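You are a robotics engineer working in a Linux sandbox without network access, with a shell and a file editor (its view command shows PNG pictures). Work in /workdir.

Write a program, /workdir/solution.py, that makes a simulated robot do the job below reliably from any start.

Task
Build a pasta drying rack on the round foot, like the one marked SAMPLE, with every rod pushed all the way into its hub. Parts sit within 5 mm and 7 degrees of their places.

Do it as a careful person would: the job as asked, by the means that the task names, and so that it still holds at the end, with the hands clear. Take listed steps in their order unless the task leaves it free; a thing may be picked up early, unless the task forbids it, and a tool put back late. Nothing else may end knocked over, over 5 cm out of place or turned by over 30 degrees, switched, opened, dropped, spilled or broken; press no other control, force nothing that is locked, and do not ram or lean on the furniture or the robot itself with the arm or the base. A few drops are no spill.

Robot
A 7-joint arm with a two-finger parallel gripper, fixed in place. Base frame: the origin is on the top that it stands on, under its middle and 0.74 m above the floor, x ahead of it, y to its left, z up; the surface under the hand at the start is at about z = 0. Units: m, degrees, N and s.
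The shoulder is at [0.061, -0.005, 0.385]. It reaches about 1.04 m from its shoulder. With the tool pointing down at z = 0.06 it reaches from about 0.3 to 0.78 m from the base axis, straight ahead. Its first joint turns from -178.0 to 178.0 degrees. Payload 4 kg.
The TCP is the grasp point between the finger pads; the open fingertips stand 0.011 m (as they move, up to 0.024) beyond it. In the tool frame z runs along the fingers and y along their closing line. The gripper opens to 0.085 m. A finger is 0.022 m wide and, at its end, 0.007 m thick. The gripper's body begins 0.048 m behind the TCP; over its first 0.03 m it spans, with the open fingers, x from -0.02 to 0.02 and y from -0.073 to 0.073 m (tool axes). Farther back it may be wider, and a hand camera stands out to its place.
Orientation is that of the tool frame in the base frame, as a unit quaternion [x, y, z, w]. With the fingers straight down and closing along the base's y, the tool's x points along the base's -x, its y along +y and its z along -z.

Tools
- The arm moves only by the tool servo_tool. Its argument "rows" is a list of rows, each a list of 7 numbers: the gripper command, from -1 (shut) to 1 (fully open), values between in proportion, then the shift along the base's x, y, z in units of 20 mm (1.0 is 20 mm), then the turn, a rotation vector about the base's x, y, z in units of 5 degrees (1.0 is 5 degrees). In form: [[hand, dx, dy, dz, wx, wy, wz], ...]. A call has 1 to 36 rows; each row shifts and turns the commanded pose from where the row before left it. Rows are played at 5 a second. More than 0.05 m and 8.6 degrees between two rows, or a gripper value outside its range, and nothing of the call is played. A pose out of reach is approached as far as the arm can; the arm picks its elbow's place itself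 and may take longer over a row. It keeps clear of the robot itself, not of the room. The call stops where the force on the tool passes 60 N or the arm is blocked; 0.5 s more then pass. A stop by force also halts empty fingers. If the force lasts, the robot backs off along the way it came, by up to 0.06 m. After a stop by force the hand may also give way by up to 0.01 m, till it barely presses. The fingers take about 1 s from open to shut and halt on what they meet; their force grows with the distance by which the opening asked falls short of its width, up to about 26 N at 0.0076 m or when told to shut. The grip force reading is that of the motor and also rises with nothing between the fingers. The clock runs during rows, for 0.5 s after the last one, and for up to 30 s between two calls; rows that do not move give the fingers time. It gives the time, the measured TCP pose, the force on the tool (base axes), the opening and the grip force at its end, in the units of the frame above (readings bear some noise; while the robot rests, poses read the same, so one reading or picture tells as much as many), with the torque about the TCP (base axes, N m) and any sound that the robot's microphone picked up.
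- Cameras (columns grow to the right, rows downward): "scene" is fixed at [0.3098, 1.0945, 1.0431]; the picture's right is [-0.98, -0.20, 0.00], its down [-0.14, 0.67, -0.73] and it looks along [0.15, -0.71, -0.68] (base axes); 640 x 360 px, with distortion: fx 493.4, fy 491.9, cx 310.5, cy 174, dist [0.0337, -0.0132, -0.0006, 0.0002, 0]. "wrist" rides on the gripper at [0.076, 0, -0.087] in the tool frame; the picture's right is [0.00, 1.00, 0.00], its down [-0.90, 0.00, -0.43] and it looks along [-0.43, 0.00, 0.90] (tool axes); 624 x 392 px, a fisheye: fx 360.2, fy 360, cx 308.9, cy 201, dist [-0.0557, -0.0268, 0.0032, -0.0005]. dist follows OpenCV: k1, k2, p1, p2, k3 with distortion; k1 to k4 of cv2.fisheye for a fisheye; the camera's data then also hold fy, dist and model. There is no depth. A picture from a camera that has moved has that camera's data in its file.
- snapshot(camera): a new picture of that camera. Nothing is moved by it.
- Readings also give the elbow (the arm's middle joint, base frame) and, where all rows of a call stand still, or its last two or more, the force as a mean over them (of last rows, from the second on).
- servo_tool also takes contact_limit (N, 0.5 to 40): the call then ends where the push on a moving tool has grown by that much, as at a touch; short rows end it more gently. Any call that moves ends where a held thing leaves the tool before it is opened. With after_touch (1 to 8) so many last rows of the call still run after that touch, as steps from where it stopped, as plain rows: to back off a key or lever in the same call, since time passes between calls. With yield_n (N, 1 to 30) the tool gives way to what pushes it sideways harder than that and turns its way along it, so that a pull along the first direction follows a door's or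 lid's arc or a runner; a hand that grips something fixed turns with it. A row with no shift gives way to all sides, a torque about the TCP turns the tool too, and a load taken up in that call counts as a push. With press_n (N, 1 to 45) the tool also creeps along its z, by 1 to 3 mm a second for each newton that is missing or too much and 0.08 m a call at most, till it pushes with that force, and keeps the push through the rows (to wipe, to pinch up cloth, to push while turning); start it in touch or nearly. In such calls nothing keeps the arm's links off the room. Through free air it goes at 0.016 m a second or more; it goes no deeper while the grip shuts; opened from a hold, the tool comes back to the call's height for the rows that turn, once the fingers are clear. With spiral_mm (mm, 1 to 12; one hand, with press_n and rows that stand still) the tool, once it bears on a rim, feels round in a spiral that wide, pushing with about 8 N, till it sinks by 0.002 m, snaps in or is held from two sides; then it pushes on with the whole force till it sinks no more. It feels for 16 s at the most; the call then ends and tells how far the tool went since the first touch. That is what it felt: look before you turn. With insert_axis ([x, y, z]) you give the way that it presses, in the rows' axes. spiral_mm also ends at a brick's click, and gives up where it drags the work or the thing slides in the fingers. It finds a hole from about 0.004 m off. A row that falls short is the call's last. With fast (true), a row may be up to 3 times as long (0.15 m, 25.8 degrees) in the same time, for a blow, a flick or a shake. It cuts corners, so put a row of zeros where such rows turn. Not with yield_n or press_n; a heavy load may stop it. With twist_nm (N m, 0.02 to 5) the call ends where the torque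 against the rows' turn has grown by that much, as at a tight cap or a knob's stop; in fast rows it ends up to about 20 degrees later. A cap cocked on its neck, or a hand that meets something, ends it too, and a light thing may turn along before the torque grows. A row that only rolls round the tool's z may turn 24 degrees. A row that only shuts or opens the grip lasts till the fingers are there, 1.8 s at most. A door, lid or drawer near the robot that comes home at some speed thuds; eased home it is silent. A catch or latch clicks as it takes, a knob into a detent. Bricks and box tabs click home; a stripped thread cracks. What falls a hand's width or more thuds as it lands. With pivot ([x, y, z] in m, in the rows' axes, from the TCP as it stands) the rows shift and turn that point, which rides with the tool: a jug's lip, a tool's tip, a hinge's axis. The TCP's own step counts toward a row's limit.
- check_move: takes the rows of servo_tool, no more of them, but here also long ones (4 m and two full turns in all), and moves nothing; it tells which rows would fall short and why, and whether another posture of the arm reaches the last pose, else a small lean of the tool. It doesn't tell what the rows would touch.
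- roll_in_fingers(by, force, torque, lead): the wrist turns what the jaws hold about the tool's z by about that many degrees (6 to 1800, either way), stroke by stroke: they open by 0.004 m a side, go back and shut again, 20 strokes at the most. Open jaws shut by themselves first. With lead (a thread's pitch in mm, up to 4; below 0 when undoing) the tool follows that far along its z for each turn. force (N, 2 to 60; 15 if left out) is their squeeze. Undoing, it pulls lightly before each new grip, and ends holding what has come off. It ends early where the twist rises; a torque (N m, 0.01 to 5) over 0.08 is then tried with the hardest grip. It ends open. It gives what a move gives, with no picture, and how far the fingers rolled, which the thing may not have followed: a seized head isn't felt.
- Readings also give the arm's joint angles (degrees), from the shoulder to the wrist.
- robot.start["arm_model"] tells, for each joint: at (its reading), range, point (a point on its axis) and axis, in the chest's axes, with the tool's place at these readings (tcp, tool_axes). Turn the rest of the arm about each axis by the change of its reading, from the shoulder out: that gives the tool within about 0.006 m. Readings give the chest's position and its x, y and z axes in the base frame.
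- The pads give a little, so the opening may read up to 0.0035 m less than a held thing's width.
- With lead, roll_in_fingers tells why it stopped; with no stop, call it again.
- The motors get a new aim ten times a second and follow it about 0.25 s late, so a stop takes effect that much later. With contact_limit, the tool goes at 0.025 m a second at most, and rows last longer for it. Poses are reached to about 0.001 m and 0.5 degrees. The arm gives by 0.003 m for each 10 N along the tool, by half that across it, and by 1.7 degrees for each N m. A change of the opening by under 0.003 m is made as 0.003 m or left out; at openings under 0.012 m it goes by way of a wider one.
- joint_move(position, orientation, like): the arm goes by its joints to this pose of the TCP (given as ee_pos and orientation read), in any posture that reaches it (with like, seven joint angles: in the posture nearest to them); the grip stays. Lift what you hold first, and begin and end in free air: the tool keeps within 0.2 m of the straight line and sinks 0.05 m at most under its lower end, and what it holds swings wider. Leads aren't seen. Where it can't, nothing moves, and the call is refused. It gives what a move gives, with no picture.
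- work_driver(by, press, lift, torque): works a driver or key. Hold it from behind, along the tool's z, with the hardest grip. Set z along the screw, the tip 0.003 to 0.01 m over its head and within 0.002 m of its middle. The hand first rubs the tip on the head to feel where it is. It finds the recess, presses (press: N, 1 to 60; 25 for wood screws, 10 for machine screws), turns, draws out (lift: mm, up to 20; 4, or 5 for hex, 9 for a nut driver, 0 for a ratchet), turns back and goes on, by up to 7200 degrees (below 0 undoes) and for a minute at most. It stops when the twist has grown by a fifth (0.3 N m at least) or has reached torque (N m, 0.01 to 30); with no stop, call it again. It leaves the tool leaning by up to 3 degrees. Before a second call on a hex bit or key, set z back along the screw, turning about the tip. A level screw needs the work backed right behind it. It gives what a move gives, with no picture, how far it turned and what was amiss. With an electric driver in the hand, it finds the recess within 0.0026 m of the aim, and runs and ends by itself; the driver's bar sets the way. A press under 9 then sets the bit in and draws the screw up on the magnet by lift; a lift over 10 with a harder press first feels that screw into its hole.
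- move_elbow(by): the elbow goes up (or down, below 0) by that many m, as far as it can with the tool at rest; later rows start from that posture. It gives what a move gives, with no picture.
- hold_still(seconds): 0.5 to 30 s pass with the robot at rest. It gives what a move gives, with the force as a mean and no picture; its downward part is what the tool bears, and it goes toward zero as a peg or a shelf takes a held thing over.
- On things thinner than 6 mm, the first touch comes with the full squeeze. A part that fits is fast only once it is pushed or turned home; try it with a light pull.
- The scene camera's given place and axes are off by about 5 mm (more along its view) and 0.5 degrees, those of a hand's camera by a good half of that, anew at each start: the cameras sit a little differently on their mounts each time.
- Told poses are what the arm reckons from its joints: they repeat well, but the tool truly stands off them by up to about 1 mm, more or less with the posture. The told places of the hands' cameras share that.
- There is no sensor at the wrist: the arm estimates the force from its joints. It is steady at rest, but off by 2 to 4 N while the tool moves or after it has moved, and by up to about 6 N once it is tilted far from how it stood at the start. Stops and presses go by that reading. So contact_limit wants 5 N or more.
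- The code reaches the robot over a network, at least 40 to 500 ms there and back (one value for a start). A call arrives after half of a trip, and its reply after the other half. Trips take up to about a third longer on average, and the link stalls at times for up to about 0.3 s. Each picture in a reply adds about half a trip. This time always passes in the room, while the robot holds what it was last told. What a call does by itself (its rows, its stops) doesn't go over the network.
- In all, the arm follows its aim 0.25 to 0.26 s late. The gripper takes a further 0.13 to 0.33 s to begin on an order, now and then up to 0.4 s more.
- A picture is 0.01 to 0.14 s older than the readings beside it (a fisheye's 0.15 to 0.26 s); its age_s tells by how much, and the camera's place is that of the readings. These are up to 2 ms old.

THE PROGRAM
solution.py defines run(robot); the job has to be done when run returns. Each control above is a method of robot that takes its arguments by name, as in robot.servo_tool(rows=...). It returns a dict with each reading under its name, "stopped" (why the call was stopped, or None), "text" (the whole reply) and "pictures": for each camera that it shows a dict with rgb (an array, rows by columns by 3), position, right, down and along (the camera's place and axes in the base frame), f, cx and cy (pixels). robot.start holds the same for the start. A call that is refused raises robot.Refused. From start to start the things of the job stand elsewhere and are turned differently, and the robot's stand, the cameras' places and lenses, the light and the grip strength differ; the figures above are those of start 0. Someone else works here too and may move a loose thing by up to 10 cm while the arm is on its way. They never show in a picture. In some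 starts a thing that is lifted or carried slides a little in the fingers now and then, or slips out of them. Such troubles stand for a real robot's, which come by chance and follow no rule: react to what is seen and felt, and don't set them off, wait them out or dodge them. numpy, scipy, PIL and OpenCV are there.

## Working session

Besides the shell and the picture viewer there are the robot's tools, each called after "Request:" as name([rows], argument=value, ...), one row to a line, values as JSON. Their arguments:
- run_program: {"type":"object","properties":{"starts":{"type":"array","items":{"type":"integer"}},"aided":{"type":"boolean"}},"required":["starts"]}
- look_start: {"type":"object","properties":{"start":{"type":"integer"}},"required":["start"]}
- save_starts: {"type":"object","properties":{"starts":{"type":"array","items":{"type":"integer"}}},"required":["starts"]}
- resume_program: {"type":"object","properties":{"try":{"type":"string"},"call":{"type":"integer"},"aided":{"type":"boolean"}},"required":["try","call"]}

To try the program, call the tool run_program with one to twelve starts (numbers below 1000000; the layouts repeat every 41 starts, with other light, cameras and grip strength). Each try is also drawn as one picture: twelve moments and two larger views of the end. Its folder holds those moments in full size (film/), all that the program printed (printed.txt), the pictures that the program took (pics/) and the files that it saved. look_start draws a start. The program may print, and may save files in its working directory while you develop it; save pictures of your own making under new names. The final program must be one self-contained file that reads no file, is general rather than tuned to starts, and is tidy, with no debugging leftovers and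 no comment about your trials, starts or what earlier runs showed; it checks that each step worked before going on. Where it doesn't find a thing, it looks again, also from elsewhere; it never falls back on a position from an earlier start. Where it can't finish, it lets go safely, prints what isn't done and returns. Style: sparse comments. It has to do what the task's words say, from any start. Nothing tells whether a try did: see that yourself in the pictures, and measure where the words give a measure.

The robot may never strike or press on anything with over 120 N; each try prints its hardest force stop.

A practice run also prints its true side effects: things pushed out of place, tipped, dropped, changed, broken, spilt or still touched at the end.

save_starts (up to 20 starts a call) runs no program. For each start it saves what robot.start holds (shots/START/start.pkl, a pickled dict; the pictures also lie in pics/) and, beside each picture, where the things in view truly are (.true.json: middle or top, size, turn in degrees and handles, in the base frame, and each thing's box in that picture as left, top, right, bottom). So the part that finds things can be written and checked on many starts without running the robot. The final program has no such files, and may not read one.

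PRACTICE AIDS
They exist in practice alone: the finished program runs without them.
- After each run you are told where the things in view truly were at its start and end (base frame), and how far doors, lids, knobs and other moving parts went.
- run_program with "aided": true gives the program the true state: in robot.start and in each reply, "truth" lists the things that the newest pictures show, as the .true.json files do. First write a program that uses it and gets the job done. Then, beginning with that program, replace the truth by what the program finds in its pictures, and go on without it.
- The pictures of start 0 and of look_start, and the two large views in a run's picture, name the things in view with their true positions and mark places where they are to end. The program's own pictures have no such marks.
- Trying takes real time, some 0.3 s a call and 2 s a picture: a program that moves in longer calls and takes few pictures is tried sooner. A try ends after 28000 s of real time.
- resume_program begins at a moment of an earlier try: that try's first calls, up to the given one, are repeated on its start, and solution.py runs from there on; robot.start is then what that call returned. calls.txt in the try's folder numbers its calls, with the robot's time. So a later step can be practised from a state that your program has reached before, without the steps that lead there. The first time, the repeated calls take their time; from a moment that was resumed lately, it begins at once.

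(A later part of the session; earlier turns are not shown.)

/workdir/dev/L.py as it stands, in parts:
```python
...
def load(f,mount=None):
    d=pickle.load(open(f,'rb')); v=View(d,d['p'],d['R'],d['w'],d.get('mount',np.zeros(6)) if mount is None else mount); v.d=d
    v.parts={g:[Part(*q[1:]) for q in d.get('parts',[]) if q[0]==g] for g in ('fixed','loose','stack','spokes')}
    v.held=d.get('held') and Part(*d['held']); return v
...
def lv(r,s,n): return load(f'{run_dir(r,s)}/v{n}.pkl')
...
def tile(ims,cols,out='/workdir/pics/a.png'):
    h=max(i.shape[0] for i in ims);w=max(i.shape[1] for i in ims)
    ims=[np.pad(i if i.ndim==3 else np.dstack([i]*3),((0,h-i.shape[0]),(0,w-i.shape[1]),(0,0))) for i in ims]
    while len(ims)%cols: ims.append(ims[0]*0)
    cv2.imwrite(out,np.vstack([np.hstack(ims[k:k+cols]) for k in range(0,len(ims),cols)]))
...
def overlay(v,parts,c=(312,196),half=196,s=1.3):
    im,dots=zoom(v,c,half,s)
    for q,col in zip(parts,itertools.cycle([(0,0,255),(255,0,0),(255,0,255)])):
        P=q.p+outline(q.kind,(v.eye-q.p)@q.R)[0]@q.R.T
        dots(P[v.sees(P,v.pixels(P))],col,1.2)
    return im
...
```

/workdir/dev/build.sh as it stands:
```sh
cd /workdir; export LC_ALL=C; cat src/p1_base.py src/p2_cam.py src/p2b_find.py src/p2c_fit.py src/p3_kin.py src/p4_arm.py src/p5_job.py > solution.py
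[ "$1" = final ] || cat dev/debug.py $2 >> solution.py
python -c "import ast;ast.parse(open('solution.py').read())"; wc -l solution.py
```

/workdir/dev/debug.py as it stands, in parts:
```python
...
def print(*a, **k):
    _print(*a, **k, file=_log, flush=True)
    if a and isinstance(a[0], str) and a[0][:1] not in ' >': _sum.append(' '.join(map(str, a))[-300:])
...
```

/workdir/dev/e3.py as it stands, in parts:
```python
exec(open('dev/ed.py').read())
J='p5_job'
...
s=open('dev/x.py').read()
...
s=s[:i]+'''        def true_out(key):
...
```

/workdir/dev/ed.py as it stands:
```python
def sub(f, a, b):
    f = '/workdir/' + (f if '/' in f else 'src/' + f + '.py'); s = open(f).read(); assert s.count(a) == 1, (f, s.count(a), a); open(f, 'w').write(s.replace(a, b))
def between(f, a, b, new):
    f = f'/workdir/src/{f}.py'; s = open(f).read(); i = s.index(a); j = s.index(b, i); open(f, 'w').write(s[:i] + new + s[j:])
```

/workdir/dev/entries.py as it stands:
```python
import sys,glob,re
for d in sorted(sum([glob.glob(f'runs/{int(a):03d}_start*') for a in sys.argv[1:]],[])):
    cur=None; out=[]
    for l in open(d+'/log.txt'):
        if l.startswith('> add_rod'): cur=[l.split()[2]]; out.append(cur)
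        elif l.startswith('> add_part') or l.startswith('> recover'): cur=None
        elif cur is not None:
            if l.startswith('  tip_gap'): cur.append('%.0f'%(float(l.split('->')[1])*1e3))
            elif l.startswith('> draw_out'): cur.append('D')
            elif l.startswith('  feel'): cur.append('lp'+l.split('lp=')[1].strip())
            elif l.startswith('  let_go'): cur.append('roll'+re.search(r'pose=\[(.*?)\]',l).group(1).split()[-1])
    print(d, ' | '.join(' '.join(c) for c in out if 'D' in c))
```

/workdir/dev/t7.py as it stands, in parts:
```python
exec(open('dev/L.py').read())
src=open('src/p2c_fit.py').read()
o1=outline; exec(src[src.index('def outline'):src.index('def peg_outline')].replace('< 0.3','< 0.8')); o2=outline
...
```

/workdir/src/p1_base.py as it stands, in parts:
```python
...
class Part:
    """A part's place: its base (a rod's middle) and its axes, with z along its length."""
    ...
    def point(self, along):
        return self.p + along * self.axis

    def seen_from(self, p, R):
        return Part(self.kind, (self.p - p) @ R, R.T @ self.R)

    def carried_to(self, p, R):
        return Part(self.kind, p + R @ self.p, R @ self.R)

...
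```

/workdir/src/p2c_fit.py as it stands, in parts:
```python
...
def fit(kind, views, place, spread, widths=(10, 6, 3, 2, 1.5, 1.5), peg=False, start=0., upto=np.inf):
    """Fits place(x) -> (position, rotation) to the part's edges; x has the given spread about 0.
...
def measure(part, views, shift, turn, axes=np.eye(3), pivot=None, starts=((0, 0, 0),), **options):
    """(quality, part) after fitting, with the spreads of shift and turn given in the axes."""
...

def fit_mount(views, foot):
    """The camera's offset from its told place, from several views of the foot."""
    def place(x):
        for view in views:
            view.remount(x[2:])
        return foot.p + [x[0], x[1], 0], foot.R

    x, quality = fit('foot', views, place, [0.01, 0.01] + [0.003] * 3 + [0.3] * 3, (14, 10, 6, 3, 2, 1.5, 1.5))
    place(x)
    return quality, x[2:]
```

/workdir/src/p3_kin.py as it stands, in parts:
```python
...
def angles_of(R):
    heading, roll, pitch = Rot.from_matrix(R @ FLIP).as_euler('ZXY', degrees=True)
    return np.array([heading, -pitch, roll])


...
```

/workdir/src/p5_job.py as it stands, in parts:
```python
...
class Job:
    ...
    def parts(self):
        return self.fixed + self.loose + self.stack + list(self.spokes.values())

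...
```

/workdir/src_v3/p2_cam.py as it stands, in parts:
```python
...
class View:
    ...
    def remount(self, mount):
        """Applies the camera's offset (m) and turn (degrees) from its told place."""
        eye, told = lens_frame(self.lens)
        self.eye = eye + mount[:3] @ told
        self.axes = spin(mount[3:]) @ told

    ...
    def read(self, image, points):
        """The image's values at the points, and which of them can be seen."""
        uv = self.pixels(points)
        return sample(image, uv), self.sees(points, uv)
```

Request:
run_program(starts=[25,26,27,28,29,31,20,24])

```text
start 25: the program ran to its end; ended at 1108 s after 610 calls; force stops 0; side effects: none; picture: runs/047_start25/film.png
truly, at the start (base frame, m): round rack foot middle [0.407, 0.266, 0.02], turned 126.0 degrees; rack post middle [0.466, -0.018, 0.083], turned 155.0 degrees; rack hub middle [0.468, 0.434, 0.031], turned -42.0 degrees; drying rod middle [0.69, 0.035, 0.018], turned 147.0 degrees; drying rod middle [0.665, 0.051, 0.018], turned 147.0 degrees; drying rod middle [0.638, 0.069, 0.018], turned 147.0 degrees; drying rod middle [0.611, 0.086, 0.018], turned 147.0 degrees; rack hub middle [0.4, 0.087, 0.031], turned 113.0 degrees; drying rod middle [0.584, 0.104, 0.018], turned 147.0 degrees; drying rod middle [0.558, 0.121, 0.018], turned 147.0 degrees; drying rod middle [0.303, 0.446, 0.018], turned 104.0 degrees; drying rod middle [0.295, 0.477, 0.018], turned 104.0 degrees; rack hub middle [0.263, 0.117, 0.031], turned 121.0 degrees; drying rod middle [0.287, 0.508, 0.018], turned 104.0 degrees; drying rod middle [0.28, 0.539, 0.018], turned 104.0 degrees; drying rod middle [0.272, 0.57, 0.018], turned 104.0 degrees
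truly, at the end (base frame, m): round rack foot middle [0.407, 0.265, 0.02], turned 128.0 degrees; rack post middle [0.407, 0.265, 0.107], turned 128.0 degrees; rack hub middle [0.407, 0.265, 0.251], turned -23.0 degrees; drying rod middle [0.494, 0.28, 0.292], turned 100.0 degrees; drying rod middle [0.422, 0.179, 0.292], turned -169.0 degrees; drying rod middle [0.49, 0.234, 0.246], turned -110.0 degrees; drying rod middle [0.375, 0.183, 0.246], turned 160.0 degrees; rack hub middle [0.407, 0.265, 0.205], turned 127.0 degrees; drying rod middle [0.352, 0.334, 0.2], turned 40.0 degrees; drying rod middle [0.476, 0.32, 0.2], turned -51.0 degrees; drying rod middle [0.338, 0.21, 0.2], turned 129.0 degrees; drying rod middle [0.462, 0.197, 0.2], turned -140.0 degrees; rack hub middle [0.407, 0.266, 0.296], turned -172.0 degrees; drying rod middle [0.439, 0.348, 0.246], turned -21.0 degrees; drying rod middle [0.325, 0.298, 0.246], turned 69.0 degrees; drying rod middle [0.393, 0.353, 0.292], turned 9.0 degrees
The rack is built. | END 1106.9 pics 124

start 26: the program ran to its end; ended at 988 s after 552 calls; force stops 0; side effects: none; picture: runs/047_start26/film.png
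truly, at the start (base frame, m): round rack foot middle [0.399, 0.01, 0.02], turned 3.0 degrees; rack post middle [0.268, -0.058, 0.083], turned -52.0 degrees; rack hub middle [0.53, -0.134, 0.031], turned -167.0 degrees; drying rod middle [0.485, -0.481, 0.018], turned 99.0 degrees; drying rod middle [0.48, -0.451, 0.018], turned 99.0 degrees; drying rod middle [0.475, -0.42, 0.018], turned 99.0 degrees; drying rod middle [0.47, -0.388, 0.018], turned 99.0 degrees; rack hub middle [0.559, -0.016, 0.031], turned 104.0 degrees; drying rod middle [0.466, -0.356, 0.018], turned 99.0 degrees; drying rod middle [0.461, -0.325, 0.018], turned 99.0 degrees; drying rod middle [0.434, 0.221, 0.018], turned 82.0 degrees; drying rod middle [0.438, 0.253, 0.018], turned 82.0 degrees; rack hub middle [0.154, 0.235, 0.031], turned 2.0 degrees; drying rod middle [0.442, 0.285, 0.018], turned 82.0 degrees; drying rod middle [0.447, 0.316, 0.018], turned 82.0 degrees; drying rod middle [0.451, 0.348, 0.018], turned 82.0 degrees
truly, at the end (base frame, m): round rack foot middle [0.459, 0.076, 0.02], turned -3.0 degrees; rack post middle [0.46, 0.076, 0.107], turned -3.0 degrees; rack hub middle [0.46, 0.076, 0.251], turned -64.0 degrees; drying rod middle [0.535, 0.028, 0.293], turned -122.0 degrees; drying rod middle [0.386, 0.123, 0.292], turned 58.0 degrees; drying rod middle [0.413, 0.001, 0.293], turned 149.0 degrees; drying rod middle [0.508, 0.15, 0.292], turned -32.0 degrees; rack hub middle [0.46, 0.076, 0.205], turned 87.0 degrees; drying rod middle [0.501, -0.003, 0.246], turned -151.0 degrees; drying rod middle [0.421, 0.154, 0.246], turned 27.0 degrees; drying rod middle [0.548, 0.071, 0.2], turned -92.0 degrees; drying rod middle [0.372, 0.081, 0.2], turned 87.0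 degrees; rack hub middle [0.461, 0.076, 0.296], turned 57.0 degrees; drying rod middle [0.465, 0.164, 0.2], turned -3.0 degrees; drying rod middle [0.454, -0.013, 0.2], turned -4.0 degrees; drying rod middle [0.538, 0.118, 0.246], turned 118.0 degrees
The rack is built. | END 987.2 pics 126

start 27: the program ran to its end; ended at 1479 s after 755 calls; force stops 0; side effects: none; picture: runs/047_start27/film.png
truly, at the start (base frame, m): round rack foot middle [0.386, 0.239, 0.02], turned 117.0 degrees; rack post middle [0.261, 0.067, 0.083], turned 175.0 degrees; rack hub middle [0.398, 0.434, 0.031], turned 132.0 degrees; drying rod middle [0.718, 0.155, 0.018], turned 143.0 degrees; drying rod middle [0.694, 0.173, 0.018], turned 143.0 degrees; drying rod middle [0.669, 0.192, 0.018], turned 143.0 degrees; drying rod middle [0.643, 0.211, 0.018], turned 143.0 degrees; rack hub middle [-0.017, 0.257, 0.031], turned -122.0 degrees; drying rod middle [0.617, 0.23, 0.018], turned 143.0 degrees; drying rod middle [0.592, 0.25, 0.018], turned 143.0 degrees; drying rod middle [0.246, 0.493, 0.018], turned 169.0 degrees; drying rod middle [0.215, 0.499, 0.018], turned 169.0 degrees; rack hub middle [0.061, 0.359, 0.031], turned -47.0 degrees; drying rod middle [0.183, 0.505, 0.018], turned 169.0 degrees; drying rod middle [0.152, 0.511, 0.018], turned 169.0 degrees; drying rod middle [0.12, 0.518, 0.018], turned 169.0 degrees
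truly, at the end (base frame, m): round rack foot middle [0.387, 0.238, 0.02], turned 119.0 degrees; rack post middle [0.387, 0.239, 0.107], turned -151.0 degrees; rack hub middle [0.387, 0.239, 0.205], turned 119.0 degrees; drying rod middle [0.39, 0.327, 0.292], turned -2.0 degrees; drying rod middle [0.312, 0.284, 0.246], turned 59.0 degrees; drying rod middle [0.431, 0.162, 0.2], turned -150.0 degrees; drying rod middle [0.344, 0.316, 0.2], turned 30.0 degrees; rack hub middle [0.388, 0.239, 0.296], turned -91.0 degrees; drying rod middle [0.31, 0.195, 0.2], turned 120.0 degrees; drying rod middle [0.465, 0.281, 0.2], turned -60.0 degrees; drying rod middle [0.434, 0.314, 0.246], turned -32.0 degrees; drying rod middle [0.342, 0.163, 0.246], turned 148.0 degrees; rack hub middle [0.388, 0.239, 0.251], turned -31.0 degrees; drying rod middle [0.464, 0.194, 0.246], turned -120.0 degrees; drying rod middle [0.387, 0.151, 0.292], turned 180.0 degrees; drying rod middle [0.3, 0.24, 0.292], turned 90.0 degrees
the rod slid in the fingers. | the hub slipped. | the rod slid in the fingers. | the rod slid in the fingers. | the rod slid in the fingers. | The rack is built. | END 1478.5 pics 164

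start 28: the program ran to its end; ended at 1239 s after 685 calls; force stops 0; side effects: none; picture: runs/047_start28/film.png
truly, at the start (base frame, m): round rack foot middle [0.464, 0.072, 0.02], turned 45.0 degrees; rack post middle [0.529, -0.11, 0.083], turned -148.0 degrees; rack hub middle [0.596, 0.256, 0.031], turned -71.0 degrees; drying rod middle [0.777, -0.13, 0.018], turned 127.0 degrees; drying rod middle [0.759, -0.106, 0.018], turned 127.0 degrees; drying rod middle [0.739, -0.08, 0.018], turned 127.0 degrees; drying rod middle [0.72, -0.055, 0.018], turned 127.0 degrees; rack hub middle [0.516, 0.328, 0.031], turned 100.0 degrees; drying rod middle [0.701, -0.029, 0.018], turned 127.0 degrees; drying rod middle [0.682, -0.004, 0.018], turned 127.0 degrees; drying rod middle [0.354, 0.405, 0.018], turned 114.0 degrees; drying rod middle [0.341, 0.434, 0.018], turned 114.0 degrees; rack hub middle [0.266, 0.157, 0.031], turned -77.0 degrees; drying rod middle [0.328, 0.463, 0.018], turned 114.0 degrees; drying rod middle [0.314, 0.493, 0.018], turned 114.0 degrees; drying rod middle [0.301, 0.522, 0.018], turned 114.0 degrees
truly, at the end (base frame, m): round rack foot middle [0.476, 0.09, 0.02], turned 42.0 degrees; rack post middle [0.476, 0.09, 0.107], turned -138.0 degrees; rack hub middle [0.476, 0.09, 0.205], turned -48.0 degrees; drying rod middle [0.561, 0.063, 0.246], turned -107.0 degrees; drying rod middle [0.45, 0.006, 0.246], turned 163.0 degrees; drying rod middle [0.536, 0.025, 0.2], turned -137.0 degrees; drying rod middle [0.417, 0.155, 0.2], turned 43.0 degrees; rack hub middle [0.477, 0.09, 0.296], turned -168.0 degrees; drying rod middle [0.411, 0.03, 0.2], turned 133.0 degrees; drying rod middle [0.541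, 0.15, 0.2], turned -47.0 degrees; drying rod middle [0.503, 0.174, 0.246], turned -18.0 degrees; drying rod middle [0.392, 0.117, 0.246], turned 72.0 degrees; rack hub middle [0.476, 0.09, 0.251], turned -108.0 degrees; drying rod middle [0.458, 0.176, 0.292], turned 13.0 degrees; drying rod middle [0.496, 0.004, 0.292], turned -167.0 degrees; drying rod middle [0.391, 0.071, 0.292], turned 102.0 degrees
found no free way for the arm. | The rack is built. | END 1238.5 pics 153

start 29: the program ran to its end; ended at 1084 s after 624 calls; force stops 0; side effects: none; picture: runs/047_start29/film.png
truly, at the start (base frame, m): round rack foot middle [0.4, 0.293, 0.02], turned -162.0 degrees; rack post middle [0.51, 0.177, 0.083], turned -1.0 degrees; rack hub middle [0.524, 0.383, 0.031], turned -125.0 degrees; drying rod middle [0.747, -0.033, 0.018], turned 153.0 degrees; drying rod middle [0.72, -0.02, 0.018], turned 153.0 degrees; drying rod middle [0.692, -0.005, 0.018], turned 153.0 degrees; drying rod middle [0.663, 0.009, 0.018], turned 153.0 degrees; rack hub middle [0.083, 0.367, 0.031], turned 148.0 degrees; drying rod middle [0.635, 0.024, 0.018], turned 153.0 degrees; drying rod middle [0.606, 0.038, 0.018], turned 153.0 degrees; drying rod middle [0.392, 0.493, 0.018], turned 130.0 degrees; drying rod middle [0.371, 0.517, 0.018], turned 130.0 degrees; rack hub middle [0.181, 0.257, 0.031], turned 34.0 degrees; drying rod middle [0.351, 0.542, 0.018], turned 130.0 degrees; drying rod middle [0.33, 0.566, 0.018], turned 130.0 degrees; drying rod middle [0.31, 0.591, 0.018], turned 130.0 degrees
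truly, at the end (base frame, m): round rack foot middle [0.401, 0.293, 0.02], turned -160.0 degrees; rack post middle [0.401, 0.293, 0.107], turned 109.0 degrees; rack hub middle [0.401, 0.293, 0.205], turned -72.0 degrees; drying rod middle [0.416, 0.381, 0.292], turned -10.0 degrees; drying rod middle [0.386, 0.207, 0.292], turned 171.0 degrees; drying rod middle [0.488, 0.279, 0.292], turned -99.0 degrees; drying rod middle [0.314, 0.309, 0.292], turned -100.0 degrees; rack hub middle [0.401, 0.294, 0.296], turned -12.0 degrees; drying rod middle [0.457, 0.361, 0.246], turned -39.0 degrees; drying rod middle [0.469, 0.237, 0.246], turned -129.0 degrees; drying rod middle [0.371, 0.376, 0.2], turned 20.0 degrees; drying rod middle [0.43, 0.21, 0.2], turned -161.0 degrees; rack hub middle [0.401, 0.293, 0.251], turned 139.0 degrees; drying rod middle [0.318, 0.262, 0.2], turned 112.0 degrees; drying rod middle [0.484, 0.323, 0.2], turned -69.0 degrees; drying rod middle [0.334, 0.35, 0.246], turned 50.0 degrees
The rack is built. | END 1083.3 pics 132

start 31: the program ran to its end; ended at 1108 s after 634 calls; force stops 0; side effects: none; picture: runs/047_start31/film.png
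truly, at the start (base frame, m): round rack foot middle [0.34, 0.047, 0.02], turned -69.0 degrees; rack post middle [0.496, -0.096, 0.083], turned -175.0 degrees; rack hub middle [0.6, -0.008, 0.031], turned 137.0 degrees; drying rod middle [0.588, -0.336, 0.018], turned 74.0 degrees; drying rod middle [0.597, -0.307, 0.018], turned 74.0 degrees; drying rod middle [0.605, -0.276, 0.018], turned 74.0 degrees; drying rod middle [0.614, -0.245, 0.018], turned 74.0 degrees; rack hub middle [0.569, 0.119, 0.031], turned -16.0 degrees; drying rod middle [0.622, -0.214, 0.018], turned 74.0 degrees; drying rod middle [0.631, -0.184, 0.018], turned 74.0 degrees; drying rod middle [0.444, 0.318, 0.018], turned 101.0 degrees; drying rod middle [0.438, 0.349, 0.018], turned 101.0 degrees; rack hub middle [0.471, 0.195, 0.031], turned -19.0 degrees; drying rod middle [0.432, 0.381, 0.018], turned 101.0 degrees; drying rod middle [0.426, 0.412, 0.018], turned 101.0 degrees; drying rod middle [0.42, 0.444, 0.018], turned 101.0 degrees
truly, at the end (base frame, m): round rack foot middle [0.461, 0.046, 0.02], turned -69.0 degrees; rack post middle [0.461, 0.046, 0.107], turned -159.0 degrees; rack hub middle [0.461, 0.046, 0.251], turned -38.0 degrees; drying rod middle [0.374, 0.058, 0.292], turned 82.0 degrees; drying rod middle [0.474, 0.133, 0.292], turned -8.0 degrees; drying rod middle [0.392, 0.1, 0.246], turned 52.0 degrees; drying rod middle [0.515, 0.115, 0.246], turned -37.0 degrees; rack hub middle [0.461, 0.046, 0.205], turned -68.0 degrees; drying rod middle [0.493, -0.036, 0.2], turned -158.0 degrees; drying rod middle [0.378, 0.015, 0.2], turned 110.0 degrees; drying rod middle [0.543, 0.078, 0.2], turned -69.0 degrees; drying rod middle [0.43, 0.129, 0.2], turned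 20.0 degrees; rack hub middle [0.461, 0.046, 0.296], turned -8.0 degrees; drying rod middle [0.406, -0.023, 0.246], turned 142.0 degrees; drying rod middle [0.531, -0.009, 0.246], turned -128.0 degrees; drying rod middle [0.448, -0.041, 0.292], turned 171.0 degrees
the fingers missed the foot. | The rack is built. | END 1106.9 pics 133

start 20: the program ran to its end; ended at 1355 s after 684 calls; force stops 0; side effects: none; picture: runs/047_start20/film.png
truly, at the start (base frame, m): round rack foot middle [0.296, 0.254, 0.02], turned -35.0 degrees; rack post middle [0.478, 0.15, 0.083], turned 75.0 degrees; rack hub middle [0.453, 0.3, 0.031], turned 56.0 degrees; drying rod middle [0.645, -0.06, 0.018], turned 138.0 degrees; drying rod middle [0.623, -0.04, 0.018], turned 138.0 degrees; drying rod middle [0.599, -0.019, 0.018], turned 138.0 degrees; drying rod middle [0.575, 0.002, 0.018], turned 138.0 degrees; rack hub middle [0.387, 0.086, 0.031], turned 53.0 degrees; drying rod middle [0.551, 0.024, 0.018], turned 138.0 degrees; drying rod middle [0.527, 0.045, 0.018], turned 138.0 degrees; drying rod middle [0.187, 0.384, 0.018], turned 123.0 degrees; drying rod middle [0.17, 0.411, 0.018], turned 123.0 degrees; rack hub middle [0.031, 0.277, 0.031], turned -4.0 degrees; drying rod middle [0.152, 0.438, 0.018], turned 123.0 degrees; drying rod middle [0.135, 0.465, 0.018], turned 123.0 degrees; drying rod middle [0.117, 0.492, 0.018], turned 123.0 degrees
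truly, at the end (base frame, m): round rack foot middle [0.311, 0.315, 0.02], turned -38.0 degrees; rack post middle [0.311, 0.315, 0.107], turned 52.0 degrees; rack hub middle [0.311, 0.315, 0.205], turned 52.0 degrees; drying rod middle [0.393, 0.348, 0.292], turned 116.0 degrees; drying rod middle [0.229, 0.284, 0.293], turned 112.0 degrees; drying rod middle [0.344, 0.234, 0.292], turned -157.0 degrees; drying rod middle [0.279, 0.398, 0.292], turned 22.0 degrees; rack hub middle [0.311, 0.315, 0.251], turned 171.0 degrees; drying rod middle [0.398, 0.302, 0.246], turned -98.0 degrees; drying rod middle [0.224, 0.328, 0.246], turned 82.0 degrees; drying rod middle [0.366, 0.384, 0.2], turned -39.0 degrees; drying rod middle [0.256, 0.246, 0.2], turned 142.0 degrees; rack hub middle [0.311, 0.316, 0.296], turned -69.0 degrees; drying rod middle [0.242, 0.37, 0.2], turned 52.0 degrees; drying rod middle [0.38, 0.26, 0.2], turned 51.0 degrees; drying rod middle [0.324, 0.403, 0.246], turned -8.0 degrees
the rod slipped. | a rod did not go into its hole. | The rack is built. | END 1354.4 pics 169

start 24: the program ran to its end; ended at 332 s after 190 calls; force stops 0; side effects: none; picture: runs/047_start24/film.png
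truly, at the start (base frame, m): round rack foot middle [0.59, 0.146, 0.02], turned 51.0 degrees; rack post middle [0.522, -0.155, 0.083], turned 53.0 degrees; rack hub middle [0.438, 0.388, 0.031], turned -107.0 degrees; drying rod middle [0.696, -0.175, 0.018], turned 121.0 degrees; drying rod middle [0.68, -0.15, 0.018], turned 121.0 degrees; drying rod middle [0.664, -0.122, 0.018], turned 121.0 degrees; drying rod middle [0.647, -0.095, 0.018], turned 121.0 degrees; rack hub middle [0.335, 0.114, 0.031], turned 152.0 degrees; drying rod middle [0.63, -0.067, 0.018], turned 121.0 degrees; drying rod middle [0.614, -0.04, 0.018], turned 121.0 degrees; drying rod middle [0.317, 0.239, 0.018], turned 104.0 degrees; drying rod middle [0.309, 0.27, 0.018], turned 104.0 degrees; rack hub middle [0.461, 0.058, 0.031], turned -67.0 degrees; drying rod middle [0.301, 0.301, 0.018], turned 104.0 degrees; drying rod middle [0.293, 0.332, 0.018], turned 104.0 degrees; drying rod middle [0.286, 0.363, 0.018], turned 104.0 degrees
truly, at the end (base frame, m): round rack foot middle [0.59, 0.146, 0.02], turned 51.0 degrees; rack post middle [0.522, -0.155, 0.083], turned 53.0 degrees; rack hub middle [0.438, 0.388, 0.031], turned -107.0 degrees; drying rod middle [0.696, -0.175, 0.018], turned 121.0 degrees; drying rod middle [0.68, -0.15, 0.018], turned 121.0 degrees; drying rod middle [0.664, -0.122, 0.018], turned 121.0 degrees; drying rod middle [0.647, -0.095, 0.018], turned 121.0 degrees; rack hub middle [0.335, 0.114, 0.031], turned 152.0 degrees; drying rod middle [0.63, -0.067, 0.018], turned 121.0 degrees; drying rod middle [0.614, -0.04, 0.018], turned 121.0 degrees; drying rod middle [0.317, 0.239, 0.018], turned 104.0 degrees; drying rod middle [0.309, 0.27,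 0.018], turned 104.0 degrees; rack hub middle [0.461, 0.058, 0.031], turned -67.0 degrees; drying rod middle [0.301, 0.301, 0.018], turned 104.0 degrees; drying rod middle [0.293, 0.332, 0.018], turned 104.0 degrees; drying rod middle [0.286, 0.363, 0.018], turned 104.0 degrees
the pictures of the foot do not agree. | the pictures of the foot do not agree. | the pictures of the foot do not agree. | the pictures of the foot do not agree. | the pictures of the foot do not agree. | the pictures of the foot do not agree. | the pictures of the foot do not agree. | the pictures of the foot do not agree. | Giving up: too many setbacks. | Not in place: foot, post, hub, a rod of hub 1, a rod of hub 1, a rod of hub 1, a rod of hub 1, hub, a rod of hub 2, a rod of hub 2, a rod of hub 2, a rod of hub 2, hub, a rod of hub 3, a rod of hub 3, a rod of hub 3, a rod of hub 3, knob. | END 332.3 pics 83
```

```bash
cd /workdir && head -20 runs/047_start24/log.txt | cut -c1-160; cat > /tmp/t.py <<'EOF'
exec(open('dev/L.py').read())
vs=[lv(47,24,n) for n in range(9,15)]
foot=[p for p in vs[0].parts['loose'] if p.kind=='foot'][0]; print(foot.p)
print(fit_mount(vs,foot))
ims=[]
for v in vs:
    q,f=measure(foot,[v],[0.01,0.01,0],[0,0,0]); q3,f3=measure(foot,[v],[0.01,0.01,0.01],[0,0,0]); print(q,f.p,q3,f3.p,v.d.get('age_s'))
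    ims.append(overlay(v,[f],(312,312),312,1)[:392].copy())
tile(ims,3)
EOF
python /tmp/t.py
```

```text
> survey t=0
> take_stock t=43
      m [v8] q0.43 foot[587.7 145.3  -0. ]y0.0 d[ 0.7 -2.2 -0. ] tilt 0.0
      m [v8] q0.49 foot[591.1 145.5  -0. ]y-0.0 d[-0.9 -0.  -0. ] tilt 0.0
    elbow 0.013 [1.1, 42.2, -26.8] [5.6, 40.7, -18.2] None
      m [v9] q0.55 foot[588.1 144.2  -0. ]y-0.0 d[ 1.1 -3.3 -0. ] tilt 0.0
      m [v9] q0.56 foot[588.6 144.3  -0. ]y-0.0 d[-0.4 -4.2 -0. ] tilt 0.0
    elbow 0.013 [1.5, 43.6, -25.2] [8.7, 41.5, -11.7] None
    elbow 0.026 [34.9, 54.7, 35.8] [26.2, 51.6, 19.7] None
Setback: the pictures of the foot do not agree.
> recover t=86
> take_stock t=89
      m [v17] q0.45 foot[588.3 144.1  -0. ]y-0.0 d[-0.9 -0.8 -0. ] tilt 0.0
      m [v17] q0.52 foot[589.4 143.5  -0. ]y-0.0 d[-2.6 -2.  -0. ] tilt 0.0
      m [v18] q0.55 foot[588.2 144.4  -0. ]y-0.0 d[-1.  -0.6 -0. ] tilt 0.0
      m [v18] q0.54 foot[588.1 144.4  -0. ]y-0.0 d[-0.9 -4.1 -0. ] tilt 0.0
      m [v19] q0.92 foot[588.5 147.8  -0. ]y-0.0 d[-0.7  2.9 -0. ] tilt 0.0
    elbow 0.013 [29.9, 52.7, 25.5] [23.8, 51.3, 14.5] None
Setback: the pictures of the foot do not agree.
> recover t=125
[0.587  0.1475 0.    ]
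(np.float64(0.4329896907216495), array([ 0.0007,  0.0013, -0.0038, -0.1159, -0.0948, -0.0241]))
1.0 [ 0.5894  0.1455 -0.    ] 1.0 [ 0.5894  0.1454 -0.0008] 0.213
0.9896907216494846 [ 0.5897  0.1458 -0.    ] 1.0 [ 0.5897  0.1457 -0.001 ] 0.237
0.9381443298969072 [ 0.5903  0.1439 -0.    ] 0.979381443298969 [ 0.5903  0.1439 -0.0008] 0.239
1.0 [ 0.5903  0.1441 -0.    ] 1.0 [ 0.5902  0.1441 -0.0002] 0.23
0.9896907216494846 [ 0.5896  0.1454 -0.    ] 0.9896907216494846 [ 0.5896  0.1454 -0.    ] 0.222
1.0 [0.5895 0.1456 0.    ] 1.0 [0.5896 0.1456 0.0001] 0.211
```

View /workdir/pics/a.png

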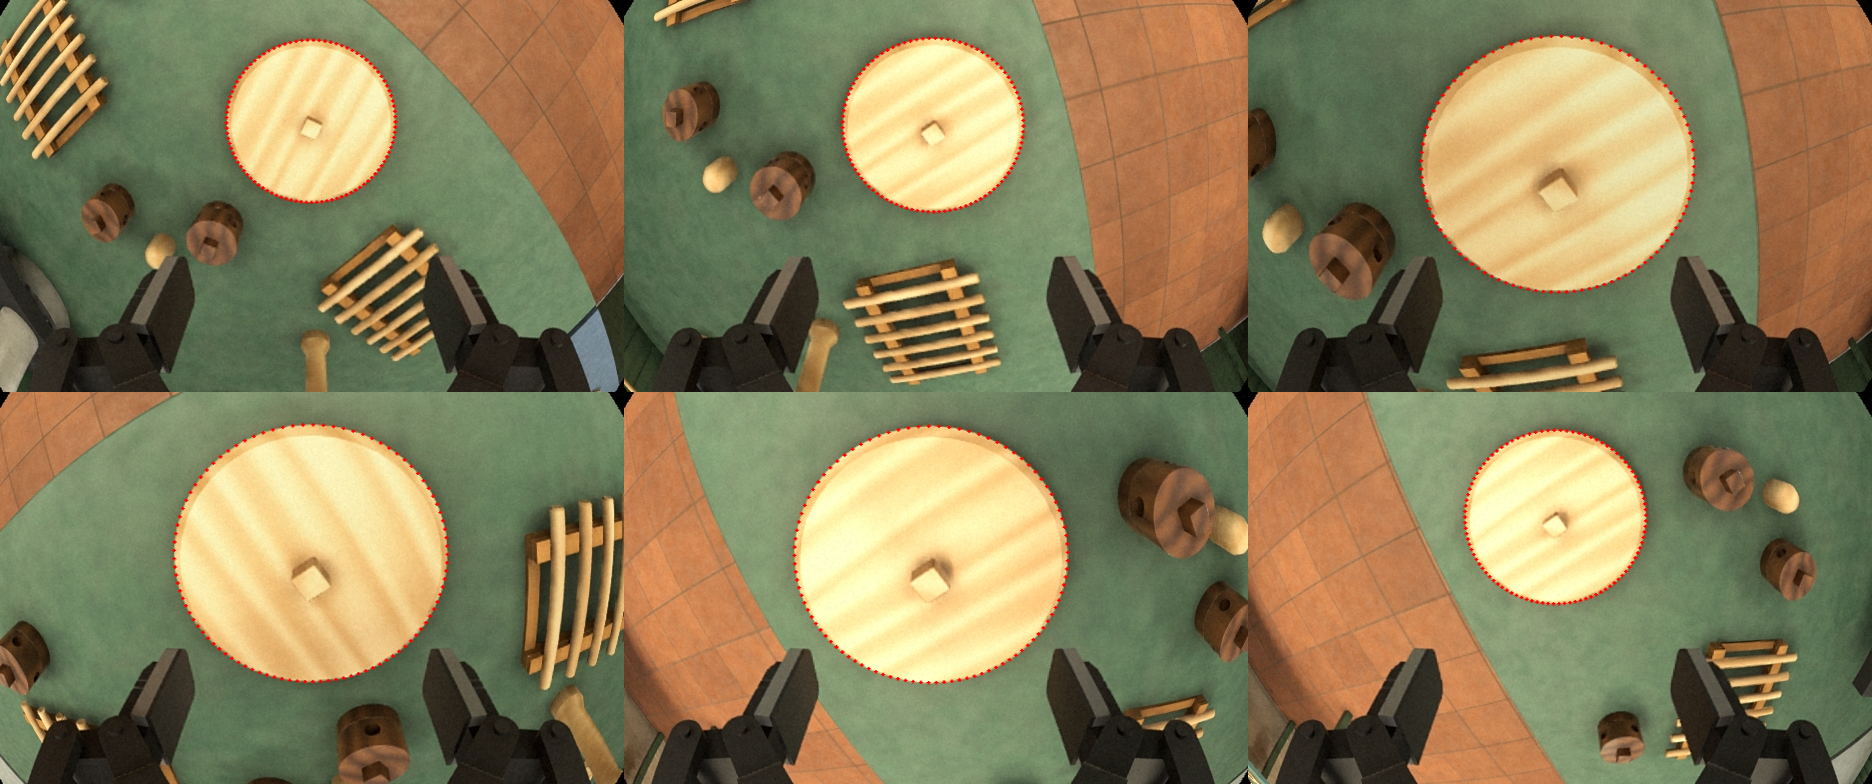

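```bash
cd /workdir && sed -n 20,34p runs/047_start24/calls.txt | tr '\n' ';'; cat > /tmp/t.py <<'EOF'
exec(open('dev/L.py').read())
foot=Part('foot',np.array([.5897,.1455,0])); m=np.array([ 0.0007,  0.0013, -0.0038, -0.1159, -0.0948, -0.0241]); q0=0
print()
for n in range(8,34):
    v=lv(47,24,n); v.remount(m)
    q3,f3=measure(foot,[v],[0.01,0.01,0.01],[0,0,0]); q=np.array(v.d['q'])
    print(n,round(q3,2),((f3.p-foot.p)*1e3).round(1),q.round(),''.join('+' if x>0 else '-' for x in q-q0),angles_of(v.R).round()); q0=q
EOF
python /tmp/t.py
```

```text
20 43.5 s snapshot;21 55.4 s servo_tool;22 58.3 s servo_tool;23 58.9 s snapshot;24 61.9 s servo_tool;25 63.1 s move_elbow;26 63.6 s snapshot;27 65.8 s servo_tool;28 67.1 s move_elbow;29 67.6 s snapshot;30 69.5 s servo_tool;31 70.0 s snapshot;32 73.7 s servo_tool;33 74.3 s snapshot;34 77.9 s servo_tool;
8 1.0 [-0.5 -1.8 -0.2] [10. 49. -9. 84. 10. 48. -7.] ++-+++- [16.  0.  0.]
9 1.0 [-0.3 -0.1 -0.7] [  6.  41. -18.  76.  13.  65.  50.] ----+++ [76.  0.  0.]
10 1.0 [ 0.   0.2 -0.9] [  9.  42. -12.  78.   9.  61.  84.] ++++--+ [105.   0.   0.]
11 0.98 [ 0.7 -1.5 -0.7] [10. 51. -9. 84. 10. 46. 83.] +++++-- [105.   0.   0.]
12 1.0 [ 0.6 -1.4 -0.1] [ 23.  51.  14.  84. -16.  46.  13.] +-++-+- [16.  0.  0.]
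13 0.99 [-0.1 -0.1  0. ] [ 26.  52.  20.  85. -21.  47. -74.] ++++-+- [-75.  -0.   0.]
14 1.0 [-0.2  0.1  0.1] [ 28.  42.  23.  80. -17.  62. -77.] +-+-++- [-75.  -0.   0.]
15 1.0 [-0.3 -0.8 -0.1] [15. 41. -0. 79.  0. 60. -0.] ----+-+ [15.  0. -0.]
16 1.0 [-0.3 -0.7 -0.1] [15. 41. -0. 79.  0. 60. -0.] ------- [15.  0. -0.]
17 1.0 [-0.2 -1.6 -0.1] [15. 49. -0. 83.  0. 48. -0.] +++++-- [15. -0. -0.]
18 1.0 [-0.2 -0.  -0.7] [  6.  40. -17.  76.  12.  65.  51.] ----+++ [75.  0. -0.]
19 1.0 [-1.   0.4  0.2] [ 22.  36.  12.  71.  -7.  73. -54.] +-+--+- [-44.  -0.   0.]
20 1.0 [-0.4  0.3 -0.9] [  7.  56. -22.  53.  17.  84.  81.] -+--+++ [106.   0.  10.]
21 1.0 [ 0.4 -1.6 -0.9] [  4.  53. -20.  83.  22.  48.  74.] --+++-- [106.  -0.   0.]
22 1.0 [-0.1 -1.7 -0.4] [17. 51.  3. 84. -3. 46.  2.] +-++--- [16. -0. -0.]
23 1.0 [-0.3 -0.2 -0.1] [ 24.  51.  14.  84. -15.  46. -78.] ++++-+- [-74.   0.   0.]
24 1.0 [-0.5  0.2 -0. ] [ 25.  41.  17.  79. -13.  62. -80.] +-+-++- [-74.   0.   0.]
25 1.0 [-0.3 -0.9 -0.1] [12. 41. -6. 78.  4. 61. -3.] ----+-+ [16.  0.  0.]
26 1.0 [-0.3 -0.9 -0.2] [12. 41. -6. 78.  4. 61. -3.] ------- [16.  0.  0.]
27 0.99 [-0.3 -1.8 -0.1] [13. 49. -5. 83.  5. 48. -4.] +++++-- [16. -0.  0.]
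28 1.0 [-0.5  0.3 -0.2] [  2.  54. -23.  52.  13.  85.  56.] -+--+++ [76.  0. 10.]
29 1.0 [ 0.1  0.1 -0.5] [  8.  42. -13.  78.  10.  61.  83.] +-++--+ [105.   0.   0.]
30 1.0 [ 0.6 -1.  -0.3] [ 10.  59. -12.  66.  11.  65.  83.] +++-+++ [106.   0.  10.]
31 1.0 [ 0.5 -1.5 -0.1] [ 22.  51.  11.  85. -12.  46.   9.] +-++--- [15.  0.  0.]
32 1.0 [-0.3  0.5  0. ] [ 24.  59.  18.  67. -17.  66. -79.] +++--+- [-75.  -0. -10.]
33 1.0 [-0.2 -0.5 -0.4] [ 29.  32.  20. 100. -16.  41. -76.] +-+++-+ [-75.   0.  10.]
```

```bash
cd /workdir && cat > /tmp/e.py <<'EOF'
exec(open('dev/ed.py').read())
f='src/p2c_fit.py'; s=open(f).read(); s=s[:s.index('def fit_mount')]+'''def fit_mount(views, foot):
    """The camera's offset from its told place, from views of the foot in each of which the arm errs a little."""
    def place(x):
        for view, error in zip(views, x[8:].reshape(-1, 3)):
            view.remount(x[2:8] + np.pad(error, (0, 3)))
        return foot.p + [x[0], x[1], 0], foot.R

    spread = np.repeat([0.01, 0.003, 0.3, 0.0005], [2, 3, 3, 3 * len(views)])
    x, quality = fit('foot', views, place, spread, (14, 10, 6, 3, 2, 1.5, 1.5))
    place(x)
    return quality, x[2:8]
'''
open(f,'w').write(s)
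EOF
python /tmp/e.py; cat > /tmp/t.py <<'EOF'
exec(open('dev/L.py').read())
np.set_printoptions(precision=2)
K=[1e3]*3+[1]*3
for d in sorted(glob.glob('runs/047_start*'))+sorted(glob.glob('runs/038_start*')):
    D=[pickle.load(open(f'{d}/v{n}.pkl','rb')) for n in range(40)]
    k=[n for n in range(40) if D[n]['mount'].any()]
    if '24' in d[-2:] and '047' in d: ks=[16,26,35]
    elif k: ks=k[:1]
    else: continue
    for k in ks:
        vs=[load(f'{d}/v{n}.pkl') for n in range(k-6,k)]
        foot=[p for p in vs[0].parts['loose'] if p.kind=='foot'][0]
        q,m=fit_mount(vs,foot)
        res=[]
        for mm in (D[k]['mount'],m):
            ys=[]
            for n in range(40):
                if D[n]['held'] and D[n]['held'][0]=='rod':
                    v=load(f'{d}/v{n}.pkl',mm); c=v.held.carried_to(v.p,v.R); f=measure(c,[v],[0,.003,0],[0,0,2],v.R)[1]; ys.append(f.seen_from(v.p,v.R).point(.05)[1]*1e3)
            res.append(np.median(ys) if ys else np.nan)
        print(d[5:],round(q,2),D[k]['mount']*K,m*K,np.array(res))
EOF
python /tmp/t.py
```

```text
047_start20 0.93 [ 1.6  -0.2  -4.5   0.02 -0.1  -0.11] [ 1.53 -0.49 -4.47  0.08 -0.13 -0.06] [nan nan]
047_start24 0.98 [0. 0. 0. 0. 0. 0.] [ 0.16  0.2  -4.18  0.07 -0.13 -0.07] [nan nan]
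047_start24 1.0 [0. 0. 0. 0. 0. 0.] [ 0.1   0.01 -4.35  0.11 -0.13 -0.1 ] [nan nan]
047_start24 0.84 [0. 0. 0. 0. 0. 0.] [-0.05 -0.15 -4.1   0.15 -0.16 -0.13] [nan nan]
047_start25 0.96 [ 0.01  1.62  3.18 -0.03 -0.01 -0.01] [ 0.09  1.27  3.11  0.04 -0.    0.  ] [0.43 0.48]
047_start26 0.95 [-1.28 -0.68  0.15  0.06 -0.17 -0.09] [-0.98 -0.8   0.16  0.09 -0.12 -0.07] [-0.25 -0.05]
047_start27 0.99 [-1.22 -1.8   4.39  0.36 -0.4  -0.22] [-0.75 -1.51  4.4   0.3  -0.31 -0.16] [-0.56 -0.28]
047_start28 0.94 [ 0.1   0.95 -4.47  0.16  0.18  0.09] [-0.07  0.95 -4.45  0.16  0.15  0.07] [nan nan]
047_start29 0.97 [ 0.3   1.19 -1.12 -0.14  0.1   0.06] [ 0.2   0.74 -1.12 -0.05  0.09  0.05] [-0.17 -0.24]
047_start31 0.92 [-1.3   0.89  0.23  0.24 -0.17 -0.07] [-1.14  0.78  0.17  0.26 -0.13 -0.07] [nan nan]
038_start16 0.97 [ 1.16 -1.24 -4.72  0.31 -0.03  0.  ] [ 0.97 -1.09 -4.63  0.27 -0.07 -0.02] [0.33 0.21]
038_start17 0.99 [ 2.1   0.21  1.46  0.06 -0.02  0.03] [ 2.08  0.12  1.43  0.07 -0.02  0.02] [-0.49 -0.5 ]
038_start19 0.98 [ 0.87  0.9  -1.25  0.1  -0.25 -0.1 ] [ 0.98  0.77 -1.29  0.13 -0.22 -0.09] [nan nan]
038_start21 0.99 [ 1.4   1.02  2.2   0.18 -0.17 -0.05] [ 1.61  1.1   2.14  0.17 -0.13 -0.04] [nan nan]
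038_start22 0.95 [-2.07  2.18  1.81  0.26 -0.14 -0.1 ] [-1.73  2.08  1.78  0.28 -0.08 -0.06] [0.26 0.48]
038_start23 1.0 [ 0.33  1.53 -1.69  0.44 -0.07 -0.04] [ 0.37  1.73 -1.73  0.4  -0.06 -0.02] [nan nan]
```

```bash
cd /workdir && bash dev/build.sh; ls runs/047_start25/film runs/047_start25 | grep -v '^v' | tr '\n' ' '; ls runs/047_start25/pics | tail -3; cat > dev/ends.py <<'EOF'
import sys,glob,cv2,numpy as np
ims=[]
for d in sorted(sum([glob.glob(f'runs/{int(a):03d}_start*') for a in sys.argv[1:]],[])):
    f=max(glob.glob(d+'/pics/*wrist*.[pj][np]g'),key=lambda f:int(f.split('/')[-1].split('_')[0]))
    im=cv2.resize(cv2.imread(f),(468,294),interpolation=cv2.INTER_AREA); cv2.putText(im,d[5:],(5,20),0,.6,(255,255,0),2); ims.append(im)
while len(ims)%4: ims.append(ims[0]*0)
cv2.imwrite('pics/a.png',np.vstack([np.hstack(ims[k:k+4]) for k in range(0,len(ims),4)]))
EOF
python dev/ends.py 47
```

```text
1931 solution.py
runs/047_start25: calls.txt film film.png log.txt pics printed.txt solution.py  runs/047_start25/film: 00_0s.png 01_38s.png 02_86s.png 03_125s.png 04_175s.png 05_248s.png 06_387s.png 07_538s.png 08_700s.png 09_819s.png 10_957s.png 11_1108s.png 665_wrist.png
667_wrist.json
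667_wrist.png
```

View /workdir/pics/a.png

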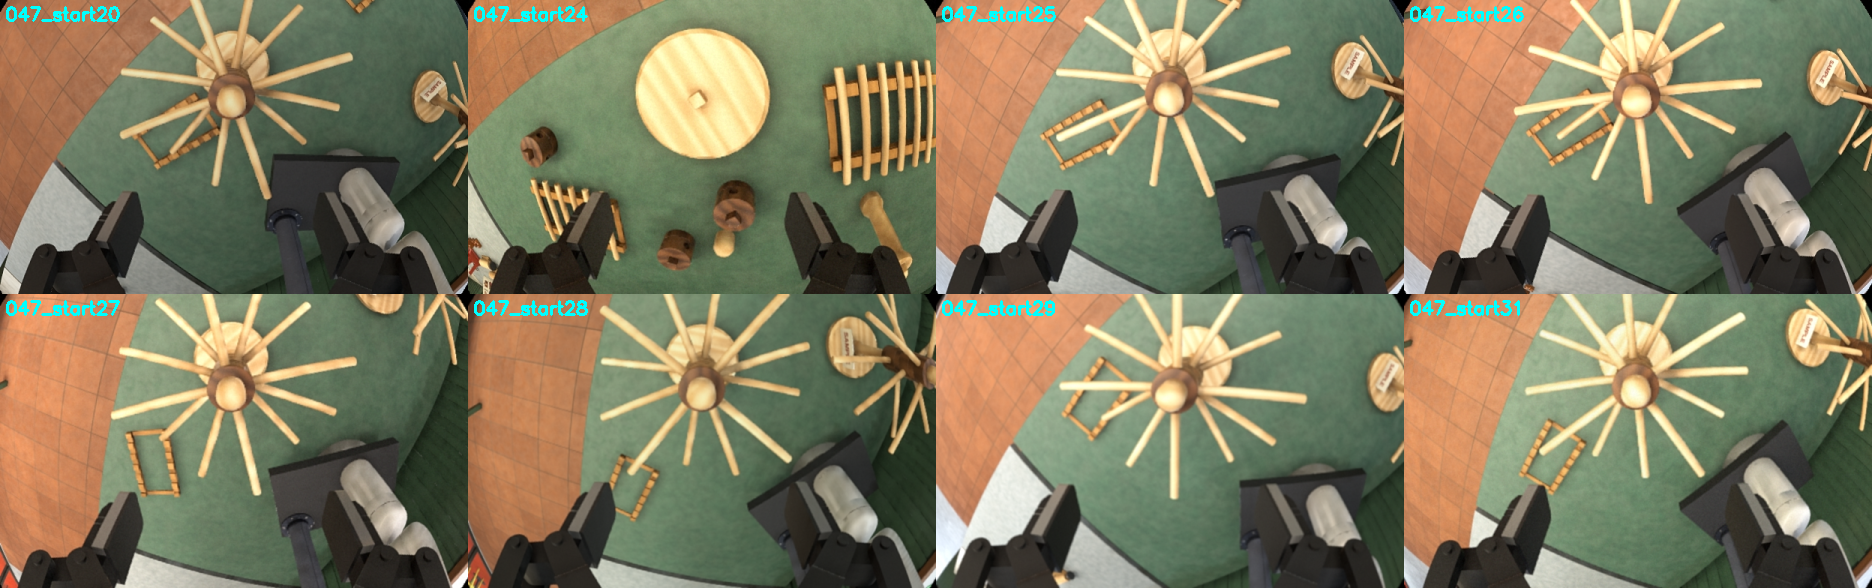

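```bash
cd /workdir && grep -n -B6 -A4 "^Setback: found no free" runs/047_start28/log.txt | cut -c1-170; python dev/entries.py 47; grep -n -B16 "^Setback: a rod did not go" runs/047_start20/log.txt | cut -c1-150; for d in runs/047_*; do echo $d push_in=$(grep -c '^> push_in' $d/log.txt) align=$(grep -c '^> align' $d/log.txt) $(grep -c 'play False None' $d/log.txt); done
```

```text
360-      m [v134] q1.00 knob[615.1 122.4  -0. ]y-0.0 d[-0.3  0.1  0. ] tilt 0.0
361-    play True None miss [-0.4  0.3  0.5] pose [-17.6 -22.5   0. ] F [2.1, -1.3, 4.3] 
362-  pick knob[615.1 122.4  -0. ]y-0.0 f -> None w=0.0316 pose=[  0.62    0.121   0.031 -17.567 -22.5     0.   ] q=[6.8, 76.7, -0.9, 44.7, -8.6, 79.3, -21.7] knob[ 8.4  
363-      m [v135] q1.00 knob[624.  119.4  74. ]y-17.6 d[-0.8  0.3  0.1] tilt 0.4
364-      m [v135] q1.00 knob[624.2 119.3  74.1]y-17.6 d[-0.5  0.3  0.2] tilt 0.0
365-  feel v135 -> True knob[ 7.8 -0.1 31.2]y-0.2 ax[-0.384  0.001 -0.923] lp=-22.6
366:Setback: found no free way for the arm.
367-> recover t=924
368-> put_away t=924
369-      m [v137] q1.00 knob[158.9 449.9  59.6]y-12.2 ax[ 0.009 -0.007  1.   ] d[-0.5  0.2 -0.4] tilt 0.6
370-      m [v137] q1.00 knob[159.4 449.8  60. ]y-12.2 ax[-0.001 -0.005  1.   ] d[-0.  0. -0.] tilt 0.1
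runs/047_start20 [4,3] lp8.3 lp8.3 roll0. lp-0.1 lp-0.1 20 19 D 26
runs/047_start24 
runs/047_start25 
runs/047_start26 
runs/047_start27 
runs/047_start28 
runs/047_start29 
runs/047_start31 
372-    play True None miss [ 0.   0.2 -0. ] pose [47.6  0.   0. ] F [0.3, -0.9, 2.0] 
373-  pick rod[624.2 -41.   18. ]y47.6 f -> None w=0.0115 pose=[ 0.638 -0.026  0.032 47.646  0.     0.   ] q=[0.0, 62.4, 4.9, 77.0, -6.3, 40.8, 54.6] 
374-      m [v142] q0.97 rod[624.2 -40.3  92.8]y47.5 d[-0.1  0.   0.2] tilt 0.7
375-      m [v142] q0.95 rod[624.3 -40.2  92.6]y47.5 d[-0.   0.1  0. ] tilt 0.1
376-  feel v142 -> True rod[-20.2  -0.1  14. ]y0.1 ax[ 1.     0.003 -0.001] lp=-0.1
377-      m [v143] q0.90 rod[372.2 340.4 352.3]y-158.5 d[ 0.1 -0.1 -0.5] tilt 1.2
378-      m [v143] q0.87 rod[372.4 340.6 352.8]y-158.3 d[0.3 0.  0. ] tilt 0.0
379-  feel v143 -> True rod[-20.4  -0.2  14. ]y0.2 ax[ 1.     0.003 -0.002] lp=-0.1
380-      m [v143] q0.87 hub[310.6 315.9 266.5]y111.7 d[-0.2  0.2 -0. ] tilt 0.0
381-      m [v144] q0.96 hub[304.3 313.8 266.5]y111.7 d[-6.4 -2.1  0. ] tilt 0.0
382-  tip_gap hub[310.6 315.9 266.5]y111.7 -> 0.0195 
383-      m [v145] q1.00 hub[304.7 313.9 266.5]y111.7 d[-6. -2.  0.] tilt 0.0
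384-  tip_gap hub[310.6 315.9 266.5]y111.7 -> 0.0192 
385-> draw_out hub[310.6 315.9 266.5]y111.7 f t=1079
386-      m [v146] q0.95 hub[310.4 315.9 266.5]y111.7 d[-0.3  0.  -0. ] tilt 0.0
387-  tip_gap hub[310.6 315.9 266.5]y111.7 0.6000 -> 0.0260 
388:Setback: a rod did not go into its hole.
runs/047_start20 push_in=0 align=2 1
runs/047_start24 push_in=0 align=0 0
runs/047_start25 push_in=0 align=12 1
runs/047_start26 push_in=0 align=6 1
runs/047_start27 push_in=0 align=6 1
runs/047_start28 push_in=0 align=9 1
runs/047_start29 push_in=0 align=7 2
runs/047_start31 push_in=0 align=7 1
```

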